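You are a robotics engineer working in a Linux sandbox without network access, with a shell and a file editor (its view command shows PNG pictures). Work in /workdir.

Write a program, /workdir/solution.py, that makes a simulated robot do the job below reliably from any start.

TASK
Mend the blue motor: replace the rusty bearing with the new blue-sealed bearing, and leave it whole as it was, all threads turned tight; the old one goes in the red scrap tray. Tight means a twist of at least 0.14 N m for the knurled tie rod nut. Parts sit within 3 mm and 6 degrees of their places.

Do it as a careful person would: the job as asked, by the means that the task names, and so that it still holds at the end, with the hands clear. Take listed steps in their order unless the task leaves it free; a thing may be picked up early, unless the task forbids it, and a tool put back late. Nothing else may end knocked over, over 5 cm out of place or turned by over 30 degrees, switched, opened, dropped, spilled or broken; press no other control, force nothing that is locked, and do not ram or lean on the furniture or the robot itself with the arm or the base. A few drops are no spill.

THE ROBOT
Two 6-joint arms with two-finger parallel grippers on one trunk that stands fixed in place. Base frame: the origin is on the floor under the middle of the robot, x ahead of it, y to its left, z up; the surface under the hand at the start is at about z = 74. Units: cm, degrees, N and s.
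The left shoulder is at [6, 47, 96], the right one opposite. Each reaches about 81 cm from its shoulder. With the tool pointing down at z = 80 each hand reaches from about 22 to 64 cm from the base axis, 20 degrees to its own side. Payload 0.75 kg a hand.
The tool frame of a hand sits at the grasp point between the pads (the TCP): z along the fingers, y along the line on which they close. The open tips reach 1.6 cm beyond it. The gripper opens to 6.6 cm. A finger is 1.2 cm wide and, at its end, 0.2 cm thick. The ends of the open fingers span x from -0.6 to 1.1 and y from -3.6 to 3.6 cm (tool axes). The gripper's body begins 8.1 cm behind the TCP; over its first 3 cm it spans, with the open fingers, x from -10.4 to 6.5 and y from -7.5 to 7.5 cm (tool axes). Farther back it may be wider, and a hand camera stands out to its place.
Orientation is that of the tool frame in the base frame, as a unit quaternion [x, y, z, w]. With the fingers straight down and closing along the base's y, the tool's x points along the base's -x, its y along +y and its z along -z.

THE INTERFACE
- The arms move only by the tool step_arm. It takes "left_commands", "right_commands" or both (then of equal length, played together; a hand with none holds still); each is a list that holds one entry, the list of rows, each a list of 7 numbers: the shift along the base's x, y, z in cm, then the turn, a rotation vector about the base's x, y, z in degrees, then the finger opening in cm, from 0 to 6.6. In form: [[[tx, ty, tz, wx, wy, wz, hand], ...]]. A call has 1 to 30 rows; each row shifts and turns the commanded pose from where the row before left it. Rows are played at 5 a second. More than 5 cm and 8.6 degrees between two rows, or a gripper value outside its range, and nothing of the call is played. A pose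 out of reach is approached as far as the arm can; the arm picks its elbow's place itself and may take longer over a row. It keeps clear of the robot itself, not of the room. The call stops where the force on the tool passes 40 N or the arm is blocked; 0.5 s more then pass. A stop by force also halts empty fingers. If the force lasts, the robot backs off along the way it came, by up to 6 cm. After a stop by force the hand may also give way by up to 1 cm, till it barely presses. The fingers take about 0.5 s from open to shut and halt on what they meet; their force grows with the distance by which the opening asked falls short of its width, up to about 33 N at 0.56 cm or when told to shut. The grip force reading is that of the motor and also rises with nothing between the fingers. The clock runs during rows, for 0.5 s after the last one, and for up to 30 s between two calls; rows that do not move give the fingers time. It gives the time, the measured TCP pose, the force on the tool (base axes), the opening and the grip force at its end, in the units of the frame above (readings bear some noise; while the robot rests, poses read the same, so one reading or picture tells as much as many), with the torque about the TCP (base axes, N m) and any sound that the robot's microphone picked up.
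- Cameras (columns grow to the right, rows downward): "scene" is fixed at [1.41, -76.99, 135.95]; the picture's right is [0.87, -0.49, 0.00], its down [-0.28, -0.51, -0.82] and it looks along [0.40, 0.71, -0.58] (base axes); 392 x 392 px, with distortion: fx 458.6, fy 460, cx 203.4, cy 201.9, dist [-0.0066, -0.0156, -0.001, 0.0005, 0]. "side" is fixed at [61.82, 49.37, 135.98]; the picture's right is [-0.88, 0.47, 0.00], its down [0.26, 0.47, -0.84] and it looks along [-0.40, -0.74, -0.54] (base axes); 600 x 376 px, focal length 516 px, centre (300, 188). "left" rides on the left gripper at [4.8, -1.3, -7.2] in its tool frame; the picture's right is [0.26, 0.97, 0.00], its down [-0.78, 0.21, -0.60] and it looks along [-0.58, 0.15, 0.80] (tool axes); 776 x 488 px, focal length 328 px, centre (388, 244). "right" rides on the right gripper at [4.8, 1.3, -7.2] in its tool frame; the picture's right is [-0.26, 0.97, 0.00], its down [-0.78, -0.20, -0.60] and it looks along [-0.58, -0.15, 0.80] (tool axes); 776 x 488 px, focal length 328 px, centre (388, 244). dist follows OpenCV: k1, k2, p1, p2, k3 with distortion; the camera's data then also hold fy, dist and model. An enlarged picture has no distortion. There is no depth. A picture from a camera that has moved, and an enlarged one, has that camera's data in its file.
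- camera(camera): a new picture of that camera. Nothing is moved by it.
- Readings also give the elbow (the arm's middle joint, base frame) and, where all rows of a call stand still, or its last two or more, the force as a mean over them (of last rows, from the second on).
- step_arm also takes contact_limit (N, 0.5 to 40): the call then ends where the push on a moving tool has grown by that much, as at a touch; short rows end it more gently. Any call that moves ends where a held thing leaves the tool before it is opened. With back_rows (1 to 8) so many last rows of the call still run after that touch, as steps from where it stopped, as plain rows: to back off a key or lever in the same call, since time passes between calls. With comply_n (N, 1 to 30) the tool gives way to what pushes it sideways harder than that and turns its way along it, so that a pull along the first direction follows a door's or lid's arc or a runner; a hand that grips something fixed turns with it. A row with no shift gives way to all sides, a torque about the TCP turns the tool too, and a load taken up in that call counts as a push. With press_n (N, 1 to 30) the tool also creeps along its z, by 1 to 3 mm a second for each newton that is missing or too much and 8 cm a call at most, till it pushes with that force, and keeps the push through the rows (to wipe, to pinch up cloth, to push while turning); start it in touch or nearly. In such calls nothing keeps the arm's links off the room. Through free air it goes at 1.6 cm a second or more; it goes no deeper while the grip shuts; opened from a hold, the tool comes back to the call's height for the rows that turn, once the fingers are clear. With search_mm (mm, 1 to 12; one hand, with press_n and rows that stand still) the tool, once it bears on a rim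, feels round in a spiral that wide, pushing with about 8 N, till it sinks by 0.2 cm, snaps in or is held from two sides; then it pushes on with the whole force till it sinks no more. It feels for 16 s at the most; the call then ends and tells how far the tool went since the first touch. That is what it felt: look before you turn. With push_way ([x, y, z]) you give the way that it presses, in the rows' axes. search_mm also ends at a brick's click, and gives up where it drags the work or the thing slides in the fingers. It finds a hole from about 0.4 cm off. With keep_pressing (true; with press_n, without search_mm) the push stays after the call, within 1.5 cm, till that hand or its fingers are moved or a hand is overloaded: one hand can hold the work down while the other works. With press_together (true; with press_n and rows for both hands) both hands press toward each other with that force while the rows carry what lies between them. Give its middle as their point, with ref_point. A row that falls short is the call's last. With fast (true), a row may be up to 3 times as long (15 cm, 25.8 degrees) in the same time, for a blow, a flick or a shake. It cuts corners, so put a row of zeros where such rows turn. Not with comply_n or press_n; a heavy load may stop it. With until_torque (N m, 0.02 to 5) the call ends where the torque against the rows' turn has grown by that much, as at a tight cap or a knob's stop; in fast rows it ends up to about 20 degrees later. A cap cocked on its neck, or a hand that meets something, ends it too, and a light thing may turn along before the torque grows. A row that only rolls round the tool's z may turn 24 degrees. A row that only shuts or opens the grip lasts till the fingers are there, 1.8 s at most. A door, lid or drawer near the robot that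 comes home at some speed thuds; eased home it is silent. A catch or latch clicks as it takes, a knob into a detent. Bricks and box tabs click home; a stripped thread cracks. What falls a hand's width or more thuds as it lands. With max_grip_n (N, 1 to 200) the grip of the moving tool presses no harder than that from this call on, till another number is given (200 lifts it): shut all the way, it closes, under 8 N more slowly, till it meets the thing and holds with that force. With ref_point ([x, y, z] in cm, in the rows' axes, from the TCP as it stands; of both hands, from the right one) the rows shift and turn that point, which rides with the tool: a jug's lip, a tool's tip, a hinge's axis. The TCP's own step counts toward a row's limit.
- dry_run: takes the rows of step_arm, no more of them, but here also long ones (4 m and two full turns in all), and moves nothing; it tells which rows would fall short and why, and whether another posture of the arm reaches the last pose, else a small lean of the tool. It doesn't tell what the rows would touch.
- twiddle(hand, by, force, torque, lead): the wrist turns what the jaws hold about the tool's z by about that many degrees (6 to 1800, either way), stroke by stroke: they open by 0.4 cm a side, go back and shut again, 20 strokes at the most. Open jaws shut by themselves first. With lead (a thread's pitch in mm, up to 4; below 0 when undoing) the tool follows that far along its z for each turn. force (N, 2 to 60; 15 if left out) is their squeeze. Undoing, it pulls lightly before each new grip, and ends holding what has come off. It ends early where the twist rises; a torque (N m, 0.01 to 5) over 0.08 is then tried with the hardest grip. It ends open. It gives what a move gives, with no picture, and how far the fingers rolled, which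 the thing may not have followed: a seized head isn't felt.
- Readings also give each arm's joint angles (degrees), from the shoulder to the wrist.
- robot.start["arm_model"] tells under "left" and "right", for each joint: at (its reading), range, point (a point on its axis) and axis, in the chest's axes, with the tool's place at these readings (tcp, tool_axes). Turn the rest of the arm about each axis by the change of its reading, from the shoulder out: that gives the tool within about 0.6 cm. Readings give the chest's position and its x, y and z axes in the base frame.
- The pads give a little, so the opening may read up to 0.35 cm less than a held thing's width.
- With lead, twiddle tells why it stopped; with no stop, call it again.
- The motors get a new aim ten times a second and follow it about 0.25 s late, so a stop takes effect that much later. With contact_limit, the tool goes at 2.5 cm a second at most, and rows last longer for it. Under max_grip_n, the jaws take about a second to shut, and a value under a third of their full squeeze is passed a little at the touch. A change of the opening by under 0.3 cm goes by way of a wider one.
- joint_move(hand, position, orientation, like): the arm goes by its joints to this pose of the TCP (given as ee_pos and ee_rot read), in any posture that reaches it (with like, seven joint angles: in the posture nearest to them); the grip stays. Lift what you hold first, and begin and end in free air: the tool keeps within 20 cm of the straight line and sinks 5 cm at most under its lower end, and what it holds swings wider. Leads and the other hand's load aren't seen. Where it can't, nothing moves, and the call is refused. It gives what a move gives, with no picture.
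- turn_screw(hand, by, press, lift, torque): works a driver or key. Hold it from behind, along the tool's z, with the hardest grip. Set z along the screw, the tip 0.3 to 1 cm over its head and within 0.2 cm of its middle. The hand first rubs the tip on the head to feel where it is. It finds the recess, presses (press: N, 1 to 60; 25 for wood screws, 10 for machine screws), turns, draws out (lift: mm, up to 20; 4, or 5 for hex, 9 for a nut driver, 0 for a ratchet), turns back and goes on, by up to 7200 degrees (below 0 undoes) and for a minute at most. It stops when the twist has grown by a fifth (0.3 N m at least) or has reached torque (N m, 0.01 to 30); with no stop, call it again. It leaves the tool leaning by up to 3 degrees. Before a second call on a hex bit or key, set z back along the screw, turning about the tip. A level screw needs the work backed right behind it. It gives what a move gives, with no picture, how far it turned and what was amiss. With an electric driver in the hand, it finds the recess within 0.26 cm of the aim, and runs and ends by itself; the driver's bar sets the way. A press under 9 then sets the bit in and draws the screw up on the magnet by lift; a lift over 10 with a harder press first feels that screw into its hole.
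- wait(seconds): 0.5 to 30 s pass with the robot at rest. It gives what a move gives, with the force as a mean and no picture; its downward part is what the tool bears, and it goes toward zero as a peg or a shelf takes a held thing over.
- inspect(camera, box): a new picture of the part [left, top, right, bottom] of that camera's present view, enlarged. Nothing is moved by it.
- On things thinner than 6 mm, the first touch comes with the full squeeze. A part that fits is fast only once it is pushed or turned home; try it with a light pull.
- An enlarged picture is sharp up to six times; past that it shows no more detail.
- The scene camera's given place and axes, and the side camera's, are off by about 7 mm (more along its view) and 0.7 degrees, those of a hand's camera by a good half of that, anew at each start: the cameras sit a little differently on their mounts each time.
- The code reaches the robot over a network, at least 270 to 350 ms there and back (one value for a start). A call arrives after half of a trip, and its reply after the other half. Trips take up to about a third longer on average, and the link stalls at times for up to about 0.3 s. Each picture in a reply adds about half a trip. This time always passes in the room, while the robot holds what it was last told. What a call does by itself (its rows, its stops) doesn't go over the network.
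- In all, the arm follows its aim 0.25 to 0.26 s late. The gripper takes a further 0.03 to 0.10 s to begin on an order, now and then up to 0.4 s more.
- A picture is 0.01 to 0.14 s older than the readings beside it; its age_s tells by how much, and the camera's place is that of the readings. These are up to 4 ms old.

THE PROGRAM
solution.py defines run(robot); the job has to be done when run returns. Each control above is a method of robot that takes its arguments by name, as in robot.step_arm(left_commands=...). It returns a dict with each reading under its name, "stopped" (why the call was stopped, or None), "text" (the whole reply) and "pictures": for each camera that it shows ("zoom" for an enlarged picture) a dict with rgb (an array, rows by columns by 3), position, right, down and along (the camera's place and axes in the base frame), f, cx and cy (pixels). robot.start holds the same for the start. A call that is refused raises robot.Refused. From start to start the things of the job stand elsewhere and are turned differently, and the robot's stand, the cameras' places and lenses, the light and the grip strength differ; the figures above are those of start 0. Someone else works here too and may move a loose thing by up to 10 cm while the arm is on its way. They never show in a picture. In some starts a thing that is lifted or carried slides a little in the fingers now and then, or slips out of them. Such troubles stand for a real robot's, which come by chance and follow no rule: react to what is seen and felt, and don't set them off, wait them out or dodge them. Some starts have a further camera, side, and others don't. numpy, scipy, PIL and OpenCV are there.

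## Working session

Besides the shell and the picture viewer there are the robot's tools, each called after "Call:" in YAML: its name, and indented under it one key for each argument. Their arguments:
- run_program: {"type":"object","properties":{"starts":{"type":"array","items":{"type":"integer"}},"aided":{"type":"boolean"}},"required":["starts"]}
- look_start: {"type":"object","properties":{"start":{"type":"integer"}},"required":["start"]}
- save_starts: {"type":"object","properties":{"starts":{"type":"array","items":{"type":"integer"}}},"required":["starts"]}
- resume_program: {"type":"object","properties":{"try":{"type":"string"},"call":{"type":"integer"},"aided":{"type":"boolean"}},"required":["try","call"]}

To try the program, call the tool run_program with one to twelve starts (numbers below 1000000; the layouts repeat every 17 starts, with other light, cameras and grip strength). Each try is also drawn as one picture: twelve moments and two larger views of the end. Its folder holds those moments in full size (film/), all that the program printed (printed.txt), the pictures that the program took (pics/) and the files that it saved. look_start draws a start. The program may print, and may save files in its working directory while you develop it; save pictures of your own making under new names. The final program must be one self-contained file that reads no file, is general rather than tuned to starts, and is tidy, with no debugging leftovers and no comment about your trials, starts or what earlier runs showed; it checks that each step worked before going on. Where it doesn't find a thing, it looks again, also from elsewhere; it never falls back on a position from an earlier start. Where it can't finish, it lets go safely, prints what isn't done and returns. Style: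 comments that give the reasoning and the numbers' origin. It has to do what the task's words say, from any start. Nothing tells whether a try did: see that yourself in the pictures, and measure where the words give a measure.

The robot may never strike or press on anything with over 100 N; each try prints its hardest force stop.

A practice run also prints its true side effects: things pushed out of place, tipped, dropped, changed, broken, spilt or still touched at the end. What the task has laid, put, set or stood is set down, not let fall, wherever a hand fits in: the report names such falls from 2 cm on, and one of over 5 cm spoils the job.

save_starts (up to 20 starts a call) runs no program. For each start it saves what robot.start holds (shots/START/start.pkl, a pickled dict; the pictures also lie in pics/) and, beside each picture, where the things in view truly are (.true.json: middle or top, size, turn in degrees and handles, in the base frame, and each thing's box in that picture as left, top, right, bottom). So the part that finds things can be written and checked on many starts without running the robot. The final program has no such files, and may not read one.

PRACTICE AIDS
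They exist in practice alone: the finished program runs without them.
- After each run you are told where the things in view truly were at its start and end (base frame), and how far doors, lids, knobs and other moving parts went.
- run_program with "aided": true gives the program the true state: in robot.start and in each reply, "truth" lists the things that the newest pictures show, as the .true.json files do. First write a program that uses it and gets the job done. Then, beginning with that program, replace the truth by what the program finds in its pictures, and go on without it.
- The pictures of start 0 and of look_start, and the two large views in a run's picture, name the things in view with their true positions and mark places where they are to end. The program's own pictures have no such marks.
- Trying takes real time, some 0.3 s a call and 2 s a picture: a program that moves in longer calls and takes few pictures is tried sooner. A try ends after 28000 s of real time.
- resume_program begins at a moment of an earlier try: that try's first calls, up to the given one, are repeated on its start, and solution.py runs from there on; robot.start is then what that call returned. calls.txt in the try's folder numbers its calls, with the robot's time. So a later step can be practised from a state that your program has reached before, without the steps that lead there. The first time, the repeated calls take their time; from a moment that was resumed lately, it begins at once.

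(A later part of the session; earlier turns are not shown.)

```bash
cd /workdir && wc -l src/* && cat src/a_head.py src/b_arm.py
```

```text
   35 src/a_head.py
  159 src/b_arm.py
  113 src/c_view.py
  132 src/d_fit.py
  120 src/e_shapes.py
   82 src/f_hand.py
   77 src/g_bench.py
  503 src/h_job.py
 1221 total
import re
from copy import copy
from dataclasses import dataclass

import cv2
import numpy as np
from scipy.spatial.transform import Rotation

UP = np.array([0.0, 0.0, 1.0])
DOWN = np.diag([-1.0, 1.0, -1.0])   # tool pointing down, closing along the base's y


class Trouble(Exception):
    """A step did not work."""


def turn(vector):
    """Rotation matrix of a rotation vector in degrees."""
    return cv2.Rodrigues(np.radians(np.asarray(vector, float)))[0]


def turn_vector(matrix):
    return Rotation.from_matrix(matrix).as_rotvec(degrees=True)


def norm(vector):
    return float(np.linalg.norm(vector))


def wrap(angle, period=360.0):
    return (angle + period / 2) % period - period / 2


def heading(vector):
    return float(np.degrees(np.arctan2(vector[1], vector[0])))
class Chain:
    """Kinematics of one arm, from the robot's own arm model."""

    def __init__(self, start, side):
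        model = start["arm_model"][side]
        chest = np.array(start["chest position"], float)
        self.home = np.array(model["at"], float)[JOINTS]
        self.points = np.array(model["point"], float)[JOINTS] + chest
        axes = np.array(model["axis"], float)[JOINTS]
        self.axes = axes / np.linalg.norm(axes, axis=1)[:, None]
        self.tcp = np.array(model["tcp"], float) + chest
        self.tool = Rotation.from_matrix(np.array(model["tool_axes"], float).T).as_matrix()
        self.shoulder = self.points[1]

    def forward(self, q):
        """Place, orientation and Jacobian (cm and degrees per degree) of the tool."""
        rot, shift, axes, points = np.eye(3), np.zeros(3), [], []
        for axis, point, angle in zip(self.axes, self.points, q - self.home):
            axes.append(rot @ axis)
            points.append(rot @ point + shift)
            step = turn(axis * angle)
            shift = shift + rot @ (point - step @ point)
            rot = rot @ step
        place, axes = rot @ self.tcp + shift, np.array(axes)
        levers = np.cross(axes, place - np.array(points)).T
        return place, rot @ self.tool, np.vstack([np.radians(levers), axes.T])

    def inverse(self, place, rot, q):
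        q = np.array(q, float)
        for _ in range(40):
            now, now_rot, jacobian = self.forward(q)
            miss = np.r_[place - now, turn_vector(rot @ now_rot.T)]
            if np.abs(miss).max() < 1e-3:
                break
            step = np.linalg.solve(jacobian.T @ jacobian + 1e-5 * np.eye(6), jacobian.T @ miss)
            q += step * min(1.0, 12.0 / np.abs(step).max())
            q[2] = max(q[2], STRAIGHTEST_ELBOW)
        return q


JOINTS = [0, 1, 3, 4, 5, 6]   # the third of the seven readings is no joint of this arm
STRAIGHTEST_ELBOW = 6.0
SAG = np.array([0.0, 2.4, 1.3, 0.0, 4.0, 0.0])
FRICTION = np.array([0.13, 0.10, 0.42, 0.17, 0.15, 0.15])
FRICTION_BY_LEVER = np.array([0.0, 1.45, 0.0, 0.0, 0.0, 0.0])
GIVE = np.degrees(1.0 / np.array([65.0, 400.0, 300.0, 15.0, 55.0, 15.0]))
WORTH_MOVING = np.array([0.05, 0.06, 0.08, 0.15, 0.12, 0.25])
LEARNING = np.array([0.3, 0.6, 0.6, 0.3, 0.3, 0.2])


class Arm:
    """One arm: moves that make up for the sag and the friction of its joints."""

    def __init__(self, robot, side):
        self.robot, self.side = robot, side
        self.chain = Chain(robot.start, side)
        self.lag = {-1: np.zeros(6), 1: np.zeros(6)}
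        self.read(robot.start)
        self.aim = (self.place, self.rot)
        self.opening = 6.6

    def read(self, reply):
        value = lambda name: np.array(reply[f"{self.side}_{name}"], float)
        self.reply = reply
        self.place = value("ee_pos")
        self.rot = Rotation.from_quat(value("ee_rot")).as_matrix()
        self.q = self.chain.inverse(self.place, self.rot, value("joint angles")[JOINTS])
        self.width = float(value("gripper_width"))
        self.force = value("mean force" if f"{self.side}_mean force" in reply else "force")
        self.torque = value("ft_torque")
        self.stopped = reply.get("stopped")
        self.heard = " ".join(line for line in reply.get("text", "").split("\n") if line.startswith("heard"))

    def jump(self, place, rot):
        reply = self.robot.joint_move(hand=self.side, position=[float(v) for v in place],
                                      orientation=[float(v) for v in Rotation.from_matrix(rot).as_quat()])
        self.read(reply)
        self.aim = (self.place, self.rot) if self.stopped else (np.array(place, float), rot)

    def play(self, poses, **options):
        """Command these (place, orientation, opening) in turn. False if the robot stopped."""
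        rows, aims = [], [self.aim]
        for place, rot, opening in poses:
            old_place, old_rot = aims[-1]
            shift, spin = place - old_place, turn_vector(rot @ old_rot.T)
            pure_roll = norm(shift) < 1e-6 and norm(np.cross(spin, old_rot[:, 2])) < 1e-3
            parts = int(max(1, np.ceil(norm(shift) / 4.8), np.ceil(norm(spin) / (24.01 if pure_roll else 8.4))))
            for k in range(1, parts + 1):
                rows.append([float(v) for v in (*(shift / parts), *(spin / parts), opening)])
                aims.append((old_place + shift * k / parts, turn(spin * k / parts) @ old_rot))
        for first in range(0, len(rows), 30):
            batch = rows[first:first + 30]
            self.read(self.robot.step_arm(**{f"{self.side}_commands": [batch]}, **options))
            self.aim, self.opening = aims[first + len(batch)], batch[-1][6]
            if self.stopped:
                self.aim = self.aim_after_stop(aims[first:first + len(batch) + 1])
                return False
        return True

    def aim_after_stop(self, aims):
        row = re.search(r"row (\d+)", self.stopped)
        if "row's line" not in self.stopped or not row:
            return self.place, self.rot
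        row = min(int(row.group(1)), len(aims) - 1)
        (old_place, _), (place, rot) = aims[row - 1], aims[row]
        way = (place - old_place) / max(norm(place - old_place), 1e-9)
        return place + way * ((self.place - place) @ way), rot

    def lead(self, q, way, push=None):
        """How far the joints' aims must lie beyond q for them to get there, moving that way."""
        levers = np.degrees(self.chain.forward(q)[2][:3]) / 100.0
        friction = FRICTION + FRICTION_BY_LEVER * np.abs(levers[2])
        learnt = (self.lag[1] * (1 + way) + self.lag[-1] * (1 - way)) / 2
        lead = SAG * levers[2] + friction * way + learnt
        return lead if push is None else lead + GIVE * (levers.T @ push)

    def aim_for(self, q, way=np.zeros(6), push=None):
        return self.chain.forward(q + self.lead(q, way, push))[:2]

    def glide(self, place, rot=None, pace=2.5, push=None, opening=None, rest=1, learn=False, **options):
        """One straight move, of at most pace cm a row, that ends gently."""
        place = np.array(place, float)
        rot = self.rot if rot is None else rot
        opening = self.opening if opening is None else opening
        origin, origin_rot, origin_q = self.place, self.rot, self.q
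        spin = turn_vector(rot @ origin_rot.T)
        count = int(max(1, np.ceil(norm(place - origin) / pace), np.ceil(norm(spin) / 7.5)))
        shares = np.cumsum([0.5] + [1.0] * (count - 1) + [0.3, 0.2] if count > 1 else [0.6, 0.4]) / count
        shares /= shares[-1]
        poses, q, passed, way = [], origin_q, origin_q, np.zeros(6)
        for share in shares:
            q = self.chain.inverse(origin + share * (place - origin), turn(share * spin) @ origin_rot, q)
            moving = np.abs(q - passed) > WORTH_MOVING
            way, passed = np.where(moving, np.sign(q - passed), way), np.where(moving, q, passed)
            poses.append((*self.aim_for(q, way, push), opening))
        done = self.play(poses + poses[-1:] * rest, **options)
        if done and learn:
            for sign in (-1, 1):
                self.lag[sign] = np.clip(self.lag[sign] + LEARNING * (q - self.q) * (way == sign), -0.6, 0.6)
        return done

    def move(self, place, rot, within=None, **options):
        """A move through free air, corrected until the tool lies within so many cm of the place."""
        for _ in range(4 if within else 1):
            if not self.glide(place, rot, learn=bool(within), **options):
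                raise Trouble(f"the {self.side} arm was stopped: {self.stopped}")
            miss = norm((self.place - place) * [1.0, 1.0, 0.6])
            if not within or miss < within and norm(turn_vector(rot @ self.rot.T)) < 0.8:
                return
            if miss > 1.0:
                raise Trouble(f"the {self.side} arm stays {miss:.1f} cm off its aim")

    def grip(self, opening, rows=3, roll=0.0, push=None, **options):
        """Open or shut the fingers, then roll anticlockwise (seen from above) about the tool's axis."""
        place, rot = self.aim_for(self.q, push=push)
        count = int(np.ceil(abs(roll) / 24.0))
        poses = [(place, rot, self.opening)] + [(place, rot, opening)] * rows
        poses += [(place, turn(-rot[:, 2] * roll * k / count) @ rot, opening) for k in range(1, count + 1)]
        return self.play(poses, **options)
```

```bash
cd /workdir && cat src/c_view.py src/d_fit.py src/e_shapes.py
```

```text
class Pose:
    """A frame: for a part, the middle of its foot with z along its axis."""

    def __init__(self, place, rot=np.eye(3), quality=1.0):
        self.place, self.rot, self.quality = np.array(place, float), rot, quality

    def at(self, points):
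        return np.asarray(points, float) @ self.rot.T + self.place

    def __matmul__(self, inner):
        return Pose(self.at(inner.place), self.rot @ inner.rot, inner.quality)

    def inverse(self):
        return Pose(-self.place @ self.rot, self.rot.T)

    def shifted(self, shift):
        return Pose(self.place + shift, self.rot, self.quality)

    def spun(self, angle):
        return Pose(self.place, self.rot @ turn(UP * angle), self.quality)

    def tilt(self):
        return float(np.degrees(np.arccos(np.clip(self.rot[2, 2], -1.0, 1.0))))

    def levelling(self):
        """The least turn that stands this frame upright."""
        axis = np.cross(self.rot[:, 2], UP)
        return turn(axis / max(norm(axis), 1e-9) * self.tilt())


def camera_pose(picture):
    axes = np.array([picture["right"], picture["down"], picture["along"]], float)
    return Pose(picture["position"], Rotation.from_matrix(axes.T).as_matrix())


class View:
    """A picture with its camera. The fixed cameras' distortion is about a pixel and is left out."""

    def __init__(self, picture, camera=None):
        camera = camera or camera_pose(picture)
        self.rgb = np.asarray(picture["rgb"], np.float32)
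        self.place, self.axes = camera.place, camera.rot.T
        self.f, self.centre = float(picture["f"]), np.array([picture["cx"], picture["cy"]], float)
        self.open = np.ones(self.rgb.shape[:2], np.float32)
        self.blurs = {}

    def project(self, points):
        local = (points - self.place) @ self.axes.T
        return self.centre + self.f * local[..., :2] / np.maximum(local[..., 2:], 0.5)

    def blurred(self, sigma):
        if sigma not in self.blurs:
            self.blurs[sigma] = cv2.GaussianBlur(self.rgb, (0, 0), sigma)
        return self.blurs[sigma]

    def cover(self, corners):
        """Leave out what a convex body hides."""
        hull = cv2.convexHull(self.project(corners).astype(np.int32))
        cv2.fillConvexPoly(self.open, hull, 0.0)

    def shows(self, pixels):
        return sample(self.open, pixels, 0.0) > 0.99

    def tone(self, weights):
        """A mix of the colours' logarithms: its steps don't depend on brightness or colour cast."""
        if "log" not in self.blurs:
            self.blurs["log"] = np.log(self.blurred(0.8) + 12.0)
        return np.where(self.open > 0, self.blurs["log"] @ np.asarray(weights, np.float32), np.float32("nan"))


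def sample(image, pixels, outside=None):
    """Values of an image between its pixels."""
    flat = pixels.reshape(-1, 2) - 0.5
    grid = np.zeros((-(-len(flat) // 512) * 512, 2), np.float32)
    grid[:len(flat)] = np.clip(flat, -9.0, 2000.0)
    border = cv2.BORDER_REPLICATE if outside is None else cv2.BORDER_CONSTANT
    values = cv2.remap(image, grid.reshape(-1, 512, 2), None, cv2.INTER_LINEAR,
                       borderMode=border, borderValue=outside or 0.0)
    return values.reshape(len(grid), -1)[:len(flat)].reshape(pixels.shape[:-1] + image.shape[2:])


def grid(middle, reaches, step):
    """Points round a middle, as far as the reaches along x, y and z."""
    counts = np.ceil(np.asarray(reaches) / step)
    axes = [np.arange(-count, count + 1) for count in counts]
    return middle + np.stack(np.meshgrid(*axes, indexing="ij"), -1).reshape(-1, 3) * step


def scan(views, weights, inner, outer, places):
    """For each place, how clearly the tone drops from an outline's inner points to its outer ones."""
    score = np.zeros(len(places))
    for view in views:
        tone = view.tone(weights)
        for pair in zip(inner, outer):
            high, low = (sample(tone, view.project(places + point), np.nan) for point in pair)
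            step = np.nan_to_num(high - low)
            score += np.clip(step, -1.0, 1.0) + 0.05 * np.clip(step, 0.0, 2.0)
    return score / len(inner)


def find_edges(image, pixels, normals, contrasts, reach):
    """Offset and strength of the best edge along each normal."""
    steps = np.arange(-reach - 1.5, reach + 1.51, 0.5)
    profile = sample(image, pixels[:, None] + normals[:, None] * steps[:, None])
    slope, steps = profile[:, 2:] - profile[:, :-2], steps[1:-1]
    strength = np.where(contrasts.any(1)[:, None], np.einsum("nsc,nc->ns", slope, contrasts),
                        np.linalg.norm(slope, axis=2))
    peaks = (strength[:, 1:-1] >= strength[:, :-2]) & (strength[:, 1:-1] >= strength[:, 2:])
    best = np.argmax(strength[:, 1:-1] * peaks * np.exp(-0.5 * (steps[1:-1] / (0.7 * reach)) ** 2), axis=1)
    rows = np.arange(len(best))
    before, peak, after = (strength[rows, best + k] for k in range(3))
    fine = np.clip(0.25 * (before - after) / np.minimum(before - 2 * peak + after, -1e-6), -0.5, 0.5)
    return steps[best + 1] + fine, peak * peaks[rows, best]
ANY = np.zeros(3)
BRIGHT = np.ones(3) / 3 ** 0.5
BLUE = np.array([-0.6, 0.0, 0.8])
YELLOW = np.array([0.55, 0.25, -0.8])
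NEAR, FAR, BOTH = 1, -1, 0
CLEAR_EDGE = 5.0


def circle(radius, height, count):
    angles = (np.arange(count) + 0.25) * 2 * np.pi / count
    return np.c_[radius * np.cos(angles), radius * np.sin(angles), np.full(count, float(height))]


def ring(radius, height, contrast=ANY, half=BOTH, count=48, middle=(0.0, 0.0)):
    """A level circular edge; contrast is the change of colour across it, going outward."""
    out = circle(1.0, 0.0, count)
    return np.c_[out * radius + [*middle, height], np.cross(UP, out), out, np.tile([*contrast, half], (count, 1))]


def line(start, end, out, contrast=ANY, count=6):
    """A straight edge; contrast is the change of colour across it, going the way of out."""
    start, end = np.array(start, float), np.array(end, float)
    rest = np.r_[(end - start) / norm(end - start), out, contrast, BOTH]
    return np.c_[np.linspace(start, end, count), np.tile(rest, (count, 1))]


def spokes(inner, outer, width, height, contrast, angles, count=6):
    """Both edges of the tops of radial bars."""
    edges = np.vstack([line([inner, side * width / 2, height], [outer, side * width / 2, height], [0, side, 0],
                            contrast, count) for side in (-1, 1)])
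    return np.vstack([np.c_[(edges[:, :9].reshape(-1, 3) @ turn(UP * angle).T).reshape(-1, 9), edges[:, 9:]]
                      for angle in angles])


def hidden(points, eye, solids):
    """Which points lie behind one of the upright cylinders (radius, foot, top) on the part's axis."""
    behind = np.zeros(len(points), bool)
    way = eye - points
    for radius, foot, top in solids:
        ends = np.sort((np.array([foot + 0.02, top - 0.02]) - points[:, 2:]) / way[:, 2:], axis=1).clip(0.0, 1.0)
        nearest = -np.sum(points[:, :2] * way[:, :2], axis=1) / np.sum(way[:, :2] ** 2, axis=1)
        nearest = points[:, :2] + way[:, :2] * nearest.clip(ends[:, 0], ends[:, 1])[:, None]
        behind |= (ends[:, 1] > ends[:, 0]) & (np.linalg.norm(nearest, axis=1) < radius)
    return behind


def edges_in_view(view, edges, solids, pose):
    """The edge points that the picture should show: place, pixel, normal in the picture, contrast."""
    points = pose.at(edges[:, :3])
    pixels = view.project(points)
    along = view.project(points + 0.01 * edges[:, 3:6] @ pose.rot.T) - pixels
    out = view.project(points + 0.01 * edges[:, 6:9] @ pose.rot.T) - pixels
    normals = along[:, ::-1] * [1.0, -1.0] / np.maximum(np.linalg.norm(along, axis=1), 1e-9)[:, None]
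    normals *= np.sign(np.sum(normals * out, axis=1))[:, None]
    eye = pose.inverse().at(view.place)
    facing = np.sum((eye - edges[:, :3]) * edges[:, 6:9], axis=1) * edges[:, 12] >= 0
    seen = facing & view.shows(pixels) & ~hidden(edges[:, :3], eye, solids)
    return points[seen], pixels[seen], normals[seen], edges[seen, 9:12]


def fit_edges(view, edges, solids, guess, tilt_doubt, yaw_doubt=5.0, first_reach=0.25, grain=0.012):
    """Pull a model's edges onto the picture's. The quality is the share of them that met one."""
    pose = Pose(guess.place, guess.rot, 0.0)
    scale = view.f / max((pose.at(edges[:, :3].mean(axis=0)) - view.place) @ view.axes[2], 3.0)
    noise = max(0.5, grain * scale)
    image = view.blurred(round(float(np.clip(noise, 0.8, 3.0)), 1))
    doubts = np.array([1.0, 1.0, 1.0, tilt_doubt, tilt_doubt, yaw_doubt])
    for reach in np.geomspace(first_reach, 0.04 + 2 * grain, 7):
        points, pixels, normals, contrasts = edges_in_view(view, edges, solids, pose)
        if len(points) < 20:
            return Pose(pose.place, pose.rot, 0.0)
        offsets, strengths = find_edges(image, pixels, normals, contrasts, max(2.0, reach * scale))
        strengths *= max(1.0, min(noise, 3.0))
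        depths = (points - view.place) @ view.axes[2]
        sideways = np.sum(normals * (pixels - view.centre), axis=1) / view.f
        slopes = np.c_[normals, -sideways] @ view.axes * (view.f / depths)[:, None]
        jacobian = np.c_[slopes, np.radians(np.cross(points - pose.place, slopes))]
        drift = np.r_[pose.place - guess.place, turn_vector(pose.rot @ guess.rot.T)]
        step = np.zeros(6)
        for width in np.geomspace(max(noise, 0.4 * reach * scale), max(noise, 0.12 * reach * scale), 5):
            weights = np.clip(strengths / CLEAR_EDGE, 0.0, 1.0) / (1 + ((offsets - jacobian @ step) / width) ** 2) ** 2
            weights *= 30.0 / len(points) / noise ** 2
            step = np.linalg.solve(jacobian.T @ (jacobian * weights[:, None]) + np.diag(doubts ** -2),
                                   jacobian.T @ (weights * offsets) - drift / doubts ** 2)
        met = (np.abs(offsets - jacobian @ step) < 1.6 * noise) & (strengths > 0.4 * CLEAR_EDGE)
        pose = Pose(pose.place + step[:3], turn(step[3:]) @ pose.rot, met.sum() / max(len(met), 0.3 * len(edges)))
    return pose


def best_spin(view, marks, solids, pose, angles):
    """The turn about its own axis that lays a part's marks on the picture's edges."""
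    reach = max(1.0, 0.06 * view.f / norm(pose.place - view.place))

    def clearness(angle):
        _, pixels, normals, contrasts = edges_in_view(view, marks, solids, pose.spun(angle))
        if not len(pixels):
            return 0.0
        return np.clip(find_edges(view.blurred(0.8), pixels, normals, contrasts, reach)[1], 0.0, 2 * CLEAR_EDGE).sum()
    return pose.spun(max(angles, key=clearness))


def finger_edges(width):
    """The outline of both fingers as the hand's camera sees it, in the tool frame."""
    edges = []
    for side in (-1, 1):
        pad = side * (width / 2 + 0.01)
        near, far, back = np.array([[0.837, pad, 1.6], [-0.109, pad, 1.6], [0.837, pad + side * 0.223, 1.6]])
        up_pad, up_back = np.array([[-0.338, side * 0.088, -1.0], [0.209, side * 0.415, -1.0]])
        edges += [line(0.85 * near + 0.15 * far, 0.15 * near + 0.85 * far, [0, -side * 0.7, 0.7], BRIGHT, 8),
                  line(far + 0.1 * up_pad, far + 2.5 * up_pad, [-0.7, -side * 0.7, 0], BRIGHT, 14),
                  line(back + 0.1 * up_back, back + 1.6 * up_back, [0.7, side * 0.7, 0], BRIGHT, 12)]
    return np.vstack(edges)


def finger_corners(width, side):
    """Corners of a convex body round one finger, in the tool frame."""
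    corners = [(0.9, -0.03, 1.66), (-0.17, -0.03, 1.66), (0.9, 0.28, 1.66), (-0.17, 0.28, 1.66),
               (1.9, 0.3, -3.0), (-1.75, 0.3, -3.0), (1.9, 2.3, -3.0), (-1.75, 2.3, -3.0),
               (2.0, 5.5, -5.5), (-4.0, 5.5, -5.5), (-3.6, 0.45, -6.5)]
    return np.array([(x, side * (width / 2 + y), z) for x, y, z in corners])


def find_camera(picture, stated, width):
    """Where the hand's camera truly sits in the tool frame, from the fingers in its picture."""
    view, edges = View(picture, stated), finger_edges(width)
    view.rgb = np.clip(view.rgb.max(axis=2, keepdims=True), 35.0, 90.0).repeat(3, axis=2)
    places = grid(np.zeros(3), [1.5, 1.2, 1.8], 0.1)
    across = 0.15 * edges[:, 6:9]
    score = scan([view], -BRIGHT, edges[:, :3] - across, edges[:, :3] + across, places)
    fingers = fit_edges(view, edges, [], Pose(places[np.argmax(score)]), 0.2, 0.2, 0.15)
    camera = fingers.inverse() @ stated
    return Pose(camera.place, camera.rot, fingers.quality)
@dataclass(eq=False)
class Shape:
    name: str
    radius: float
    height: float
    tone: tuple                  # weights of the colours' logarithms that make it stand out by 1 or more
    outline: tuple               # pairs of points, just inside and just outside
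    spins: tuple = (0.0,)        # turns at which the outline is tried
    rim: np.ndarray = None       # the edges that are fitted first
    details: np.ndarray = None   # the other round edges
    marks: np.ndarray = None     # the edges that show its turn
    period: float = 0.0          # the marks repeat after so many degrees
    solids: tuple = ()           # what hides edges
    grain: float = 0.012         # how rough its edges are
    width: float = 0.0           # the opening read when it is held
    tip: float = 0.0             # height of the fingertips over its foot when it is held
    bite: float = 0.33           # the tool's x on its axis: the middle of the pads
    entry: float = 0.0           # height over its seat at which its foot meets the motor
    play: float = 0.2            # how far off its seat's axis it may come and still enter
    clicks: bool = False

    def grasp(self, yaw, lean):
        """The tool in the part's frame. It leans only about the closing line, so the pads lie flat."""
        rot = turn(UP * yaw) @ turn([0.0, -lean, 0.0]) @ DOWN
        bite = rot @ [self.bite, 0.0, 1.1]
        lowest = min(rot[2] @ [x, 0.0, 1.6] for x in (-0.11, 0.84))
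        return Pose([-bite[0], -bite[1], self.tip - lowest], rot)


def round_outline(*rings, count=16):
    return tuple(np.vstack([circle(ring_[k], ring_[2], count) for ring_ in rings]) for k in (0, 1))


def straight_outline(corners, margin, count):
    """Pairs of points along the sides between these corners, which run anticlockwise round a flat face."""
    corners, pairs = np.array(corners, float), []
    normal = np.cross(corners[1] - corners[0], corners[2] - corners[1])
    for start, end in zip(corners, corners[1:]):
        out = np.cross(end - start, normal)
        points = start + np.linspace(0.15, 0.85, count)[:, None] * (end - start)
        pairs.append([points - margin * out / norm(out), points + margin * out / norm(out)])
    return tuple(np.concatenate(pairs, axis=1))


COWL = Shape(
    "cowl", 6.15, 7.8, (-1.7, 0.0, 1.7), round_outline((5.5, 6.7, 6.4)),
    rim=ring(6.0, 6.46, -BLUE, FAR),
    details=np.vstack([ring(4.96, 6.24, BLUE, NEAR)]
                      + [ring(radius - 0.116, 6.5, BLUE, NEAR, 36) for radius in (2.32, 3.015, 3.71, 4.405)]
                      + [ring(radius + 0.116, 6.5, -BLUE, FAR, 36) for radius in (2.32, 3.015, 3.71, 4.405)]),
    marks=spokes(2.67, 4.06, 0.26, 6.5, -BLUE, range(0, 360, 30), 3), period=30.0, solids=((1.65, 6.3, 7.8),),
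    width=3.28, tip=6.65, entry=6.0, clicks=True)
FAN = Shape(
    "fan", 4.8, 2.7, (3.0, 3.0, -6.0), round_outline((4.2, 5.4, 0.3)),
    rim=np.vstack([ring(4.77, 0.33, -YELLOW, FAR), ring(4.77, 0.12, -YELLOW, NEAR)]),
    details=np.vstack([ring(1.185, 2.65, ANY, FAR, 24), ring(1.2, 2.65, -BRIGHT, NEAR, 24)]),
    marks=spokes(2.3, 4.4, 0.19, 1.4, -BRIGHT, range(0, 360, 45)), period=45.0, solids=((1.15, 0.0, 2.6),),
    width=2.23, tip=1.55, entry=2.1, clicks=True)
NUT = Shape(
    "nut", 1.1, 2.05, (-2.5, 5.0, -2.5), round_outline((0.7, 1.5, 1.9), count=12),
    rim=np.vstack([ring(1.075, 1.96, -YELLOW, FAR, 71), ring(1.075, 0.96, -YELLOW, NEAR, 71)]),
    details=np.vstack([ring(0.317, 2.0, ANY, BOTH, 36), ring(1.045, 2.0, ANY, NEAR, 71)]), grain=0.025,
    width=2.07, tip=0.75, bite=0.1, entry=1.35, play=0.12)
SHIELD = Shape(
    "end shield", 5.6, 2.0, (2.0, 2.0, 2.0), round_outline((5.2, 6.0, 0.55), (1.3, 0.4, 1.9)),
    rim=np.vstack([ring(5.62, 0.58, ANY, FAR), ring(5.62, 0.0, ANY, NEAR)]),
    details=np.vstack([ring(2.088, 1.93, ANY, FAR), ring(2.0, 1.93, ANY, NEAR), ring(0.767, 1.93, BRIGHT, NEAR, 24)]),
    marks=np.vstack([spokes(2.5, 4.8, 0.345, 0.65, BRIGHT, (50, 90, 130, 230, 270, 310))]
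                    + [ring(0.333, 0.58, BRIGHT, count=12, middle=(x, 0.0)) for x in (-4.5, 4.5)]),
    period=180.0, solids=((1.95, 0.0, 1.85),), width=4.12, tip=0.85, entry=5.0)
OLD_BEARING = Shape(
    "rusty bearing", 1.6, 1.0, (3.0, -3.0, 0.0), round_outline((1.15, 2.1, 0.9), (1.15, 0.2, 0.9), count=12),
    rim=np.vstack([ring(1.6, 0.93, ANY, FAR), ring(1.6, 0.0, ANY, NEAR)]),
    details=np.vstack([ring(1.4, 0.9, BRIGHT), ring(0.837, 0.9, -BRIGHT), ring(0.603, 0.9, ANY, NEAR)]),
    width=3.04, tip=0.2, entry=4.6)
NEW_BEARING = Shape(
    "new bearing", 1.6, 1.0, (-1.25, -1.25, 2.5), round_outline((1.1, 1.8, 0.9), (1.1, 0.4, 0.9), count=12),
    rim=np.vstack([ring(1.372, 0.88, -BLUE), ring(0.85, 0.88, BLUE)]),
    details=np.vstack([ring(1.6, 0.93, ANY, FAR), ring(1.6, 0.0, ANY, NEAR), ring(0.6, 0.88, ANY, NEAR)]),
    width=3.04, tip=0.2, entry=4.6)
STATOR = Shape(
    "open motor", 4.5, 0.1, (-1.0, -1.0, -1.0), round_outline((3.8, 4.7, -0.1)),
    rim=ring(4.23, -0.1, BRIGHT, count=72), details=ring(2.17, -0.3, -BRIGHT), solids=((0.55, 0.0, 4.6),))
TRAY = Shape(
    "scrap tray", 7.8, 3.0, (1.3, -1.3, 0.0),
    straight_outline([(6, 5, 3), (-6, 5, 3), (-6, -5, 3), (6, -5, 3), (6, 5, 3)], 0.9, 4), tuple(range(0, 180, 12)))
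MOTOR = Shape("motor", 9.5, 17.4, (-1.7, 0.0, 1.7),
              round_outline((4.5, 8.0, 16.0), (4.5, 8.0, 11.0), (4.5, 8.5, 5.0), count=12))
LEAFLET = Shape(
    "leaflet", 23.0, 26.5, (3.2, 1.5, -2.2),
    straight_outline([(5.5, 21, 26.5), (-9.4, 21, 0), (-9.4, -21, 0), (5.5, -21, 26.5)], 1.8, 8), tuple(range(-36, 37, 4)))


def spot(views, shape, places):
    """The place and turn at which a shape's outline stands out most."""
    best = Pose(places[0], quality=0.0)
    for spin in shape.spins:
        rot = turn(UP * spin)
        score = scan(views, shape.tone, shape.outline[0] @ rot.T, shape.outline[1] @ rot.T, places)
        if score.max() > best.quality:
            best = Pose(places[np.argmax(score)], rot, float(score.max()))
    return best


def scan_step(shape):
    return norm(shape.outline[0][0] - shape.outline[1][0]) / 3


def fit_shape(view, shape, guess, tilt_doubt, spin_doubt, solids=()):
    """A part's pose from a rough one: first by its rim, then by all its edges."""
    solids = shape.solids + tuple(solids)
    rough = fit_edges(view, shape.rim, solids, guess, tilt_doubt, 0.1, 1.5 * scan_step(shape), 2 * shape.grain)
    edges = np.vstack([shape.rim, shape.details])
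    pose = fit_edges(view, edges, solids, Pose(rough.place, guess.rot if tilt_doubt < 1 else rough.rot),
                     tilt_doubt, 0.1, 0.25, shape.grain)
    reach = min(spin_doubt, shape.period / 2)
    for _ in range(int(np.ceil(reach / 50.0))):
        pose = best_spin(view, shape.marks, solids, pose, np.arange(-reach, reach, 1.0))
        pose = fit_edges(view, np.vstack([edges, shape.marks]), solids, pose, tilt_doubt, 3.0, 0.15, shape.grain)
    return pose
```

```bash
cd /workdir && cat src/f_hand.py src/g_bench.py
```

```text
WRIST = 19.97
EASY_REACH, FULL_REACH = 59.2, 60.2
BODY = np.array([(x, y, -8.1) for x in np.linspace(-10.4, 6.5, 6) for y in np.linspace(-7.5, 7.5, 6)]
                + [(x, y, -6.3) for x in (3.5, 6.5) for y in (-3.5, 0.0, 3.5)])


class Hand(Arm):
    """An arm with its camera. Its poses are levelled: the slant of its readings is taken out."""

    def __init__(self, robot, side):
        super().__init__(robot, side)
        self.slant, self.slant_doubt = np.eye(3), 4.0
        self.first_picture = robot.start["pictures"][side]
        self.stated_camera = self.tool.inverse() @ camera_pose(self.first_picture)
        self.camera = find_camera(self.first_picture, self.stated_camera, self.width)
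        self.resting = False
        self.part = self.grasp = None

    @property
    def tool(self):
        return Pose(self.place, self.slant @ self.rot)

    def holds(self, shape):
        return self.opening == 0.0 and abs(self.width - shape.width) < 0.3

    def azimuth(self, place):
        return heading(place - self.chain.shoulder)

    def distance(self, place):
        return norm((place - self.chain.shoulder)[:2])

    def upright(self, place, roll=0.0):
        """The tool pointing down at a place; with no roll, its camera is on the shoulder's side."""
        return Pose(place, turn(UP * (self.azimuth(place) + roll)) @ DOWN)

    def roll(self, tool):
        return wrap(heading(np.cross(tool.rot[:, 1], UP)) - self.azimuth(tool.place))

    def stretch(self, tool):
        return norm(tool.place - WRIST * self.slant.T @ tool.rot[:, 2] - self.chain.shoulder)

    def corners(self, tool, opening):
        """Points on the outside of the fingers, the gripper's body and the camera."""
        fingers = [(x, side * (opening / 2 + 0.25 + 0.415 * back), 1.6 - back) for side in (-1, 1)
                   for back in (0.0, 1.5, 3.0, 5.0, 7.0) for x in (-0.2 - 0.34 * back, 0.9 + 0.21 * back)]
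        return tool.at(np.vstack([fingers, BODY]))

    def go(self, tool, **options):
        """Move to a pose; at the end of its reach the tool leans outward about its tips as far as it must."""
        self.resting = False
        tips = tool.at([0.0, 0.0, 1.6])
        lean = turn(turn(UP * self.azimuth(tips)) @ [0.0, -0.25, 0.0])
        for _ in range(160):
            if self.stretch(tool) <= FULL_REACH:
                return self.move(tool.place, self.slant.T @ tool.rot, **options)
            tool = Pose(tips + lean @ (tool.place - tips), lean @ tool.rot)
        raise Trouble(f"the {self.side} arm doesn't reach there")

    def view(self, points=None):
        """A new picture, enlarged round these points, without what the fingers hide."""
        camera = self.tool @ self.camera
        size = np.array(np.shape(self.first_picture["rgb"])[1::-1])
        share = 1.0
        if points is not None:
            pixels = View(self.first_picture, camera).project(points).clip(0.0, size)
            share = max(1 / 6, *(np.ptp(pixels, axis=0) / size))
        if share > 0.9:
            picture = self.robot.camera(camera=self.side)["pictures"][self.side]
        else:
            corner = np.clip((pixels.min(axis=0) + pixels.max(axis=0) - share * size) / 2, 0.0, (1 - share) * size)
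            box = [int(v) for v in (*corner, *(corner + share * size))]
            picture = self.robot.inspect(camera=self.side, box=box)["pictures"]["zoom"]
        view = View(picture, camera)
        for side in (-1, 1):
            view.cover(self.tool.at(finger_corners(self.width, side)))
        return view

    def level(self, pose):
        """Take out the slant that an upright part seems to have. Gives the part's levelled pose."""
        levelling = pose.levelling()
        self.slant, self.slant_doubt = levelling @ self.slant, 1.5
        return Pose(self.place + levelling @ (pose.place - self.place), levelling @ pose.rot, pose.quality)
SEEN = 0.45
TABLE = 74.0
PLATFORM_EDGE, PLATFORM_TOP = 18.0, 82.0
MOTOR_BODIES = ((10.0, 0.8), (9.3, 8.5), (6.6, 10.0), (4.8, 12.0), (1.5, 15.0))
SHAFT_TOP = 15.0


class Part:
    """A loose thing and what is known about it."""

    def __init__(self, shape, pose=None, on_motor=False):
        self.shape, self.pose, self.on_motor = shape, pose, on_motor
        self.seat = self.hand = self.slant = None
        self.not_at = []

    def hull(self, margin=0.0, pose=None):
        radius = self.shape.radius + margin
        return (pose or self.pose).at(np.vstack([circle(radius, 0.0, 12), circle(radius, self.shape.height, 12)]))


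class Bench:
    """What stands on the table, and where there is room."""

    def __init__(self):
        self.motor = self.leaflet = None
        self.parts, self.views = [], []

    def bodies(self, without=(), motor=True):
        """Upright cylinders (foot, radius, top) round all things but the leaflet."""
        bodies = [(part.pose.place, part.shape.radius, part.pose.place[2] + part.shape.height) for part in self.parts
                  if part.pose and part not in without and (motor or not part.on_motor)]
        if motor:
            bodies += [(self.motor.place, radius, self.motor.place[2] + top) for radius, top in MOTOR_BODIES]
        return bodies

    def gap(self, points, bodies):
        """How far these points keep from the bodies, the robot's platform and the leaflet's face."""
        gaps = [np.maximum(np.linalg.norm((points - foot)[:, :2], axis=1) - radius, points[:, 2] - top)
                for foot, radius, top in bodies]
        gaps.append(np.maximum(points[:, 0] - PLATFORM_EDGE, points[:, 2] - PLATFORM_TOP))
        if self.leaflet:
            x, y, z = self.leaflet.inverse().at(points).T
            gaps.append(np.maximum(0.49 * z - 0.87 * (x + 10.0), np.abs(y) - 23.0))
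        return float(np.min(gaps))

    def clear_height(self, start, end, hanging, radius, without):
        """How high the TCP must be between two places, with a load that hangs so far under it."""
        height, way = TABLE + hanging + 1.5, (end - start)[:2]
        for foot, body_radius, top in self.bodies(without):
            share = np.clip((foot - start)[:2] @ way / max(way @ way, 1e-6), 0.0, 1.0)
            gap = norm((foot - start)[:2] - share * way) - body_radius
            if gap < 14.0:
                height = max(height, top + 1.5 + (hanging if gap < radius + 1.5 else -5.0))
        return height

    def mask(self, view, without=()):
        """Leave the known things out of a picture."""
        view = copy(view)
        view.open = view.open.copy()
        for foot, radius, top in self.bodies(without):
            if top > foot[2] + 0.9 and radius != MOTOR_BODIES[1][0]:
                view.cover(foot + np.vstack([circle(radius + 0.3, 0.0, 12), circle(radius + 0.3, top - foot[2], 12)]))
        if self.leaflet:
            view.cover(self.leaflet.at([(x, y, z) for y in (-23, 23) for x, z in ((-10, 0), (10, 0), (5, 28))]))
        return view

    def bare(self, place, radius):
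        """Whether the overviews showed nothing but table round this place."""
        points = place + np.vstack([circle(ring_, 0.0, int(5 * ring_)) for ring_ in np.arange(0.7, radius, 1.0)])
        bare = np.zeros(len(points), bool)
        for view in self.views:
            image, around = view.blurred(0.8), view.project(grid(self.motor.place, [24, 24, 0], 3.0))
            table = np.median(sample(image, around)[view.shows(around)], axis=0)
            pixels = view.project(points)
            ratio = np.log((sample(image, pixels) + 12.0) / (table + 12.0))
            bare |= view.shows(pixels) & (np.ptp(ratio, axis=1) < 0.12) & (np.abs(ratio.mean(axis=1)) < 0.45)
        return bare.mean() > 0.97
```

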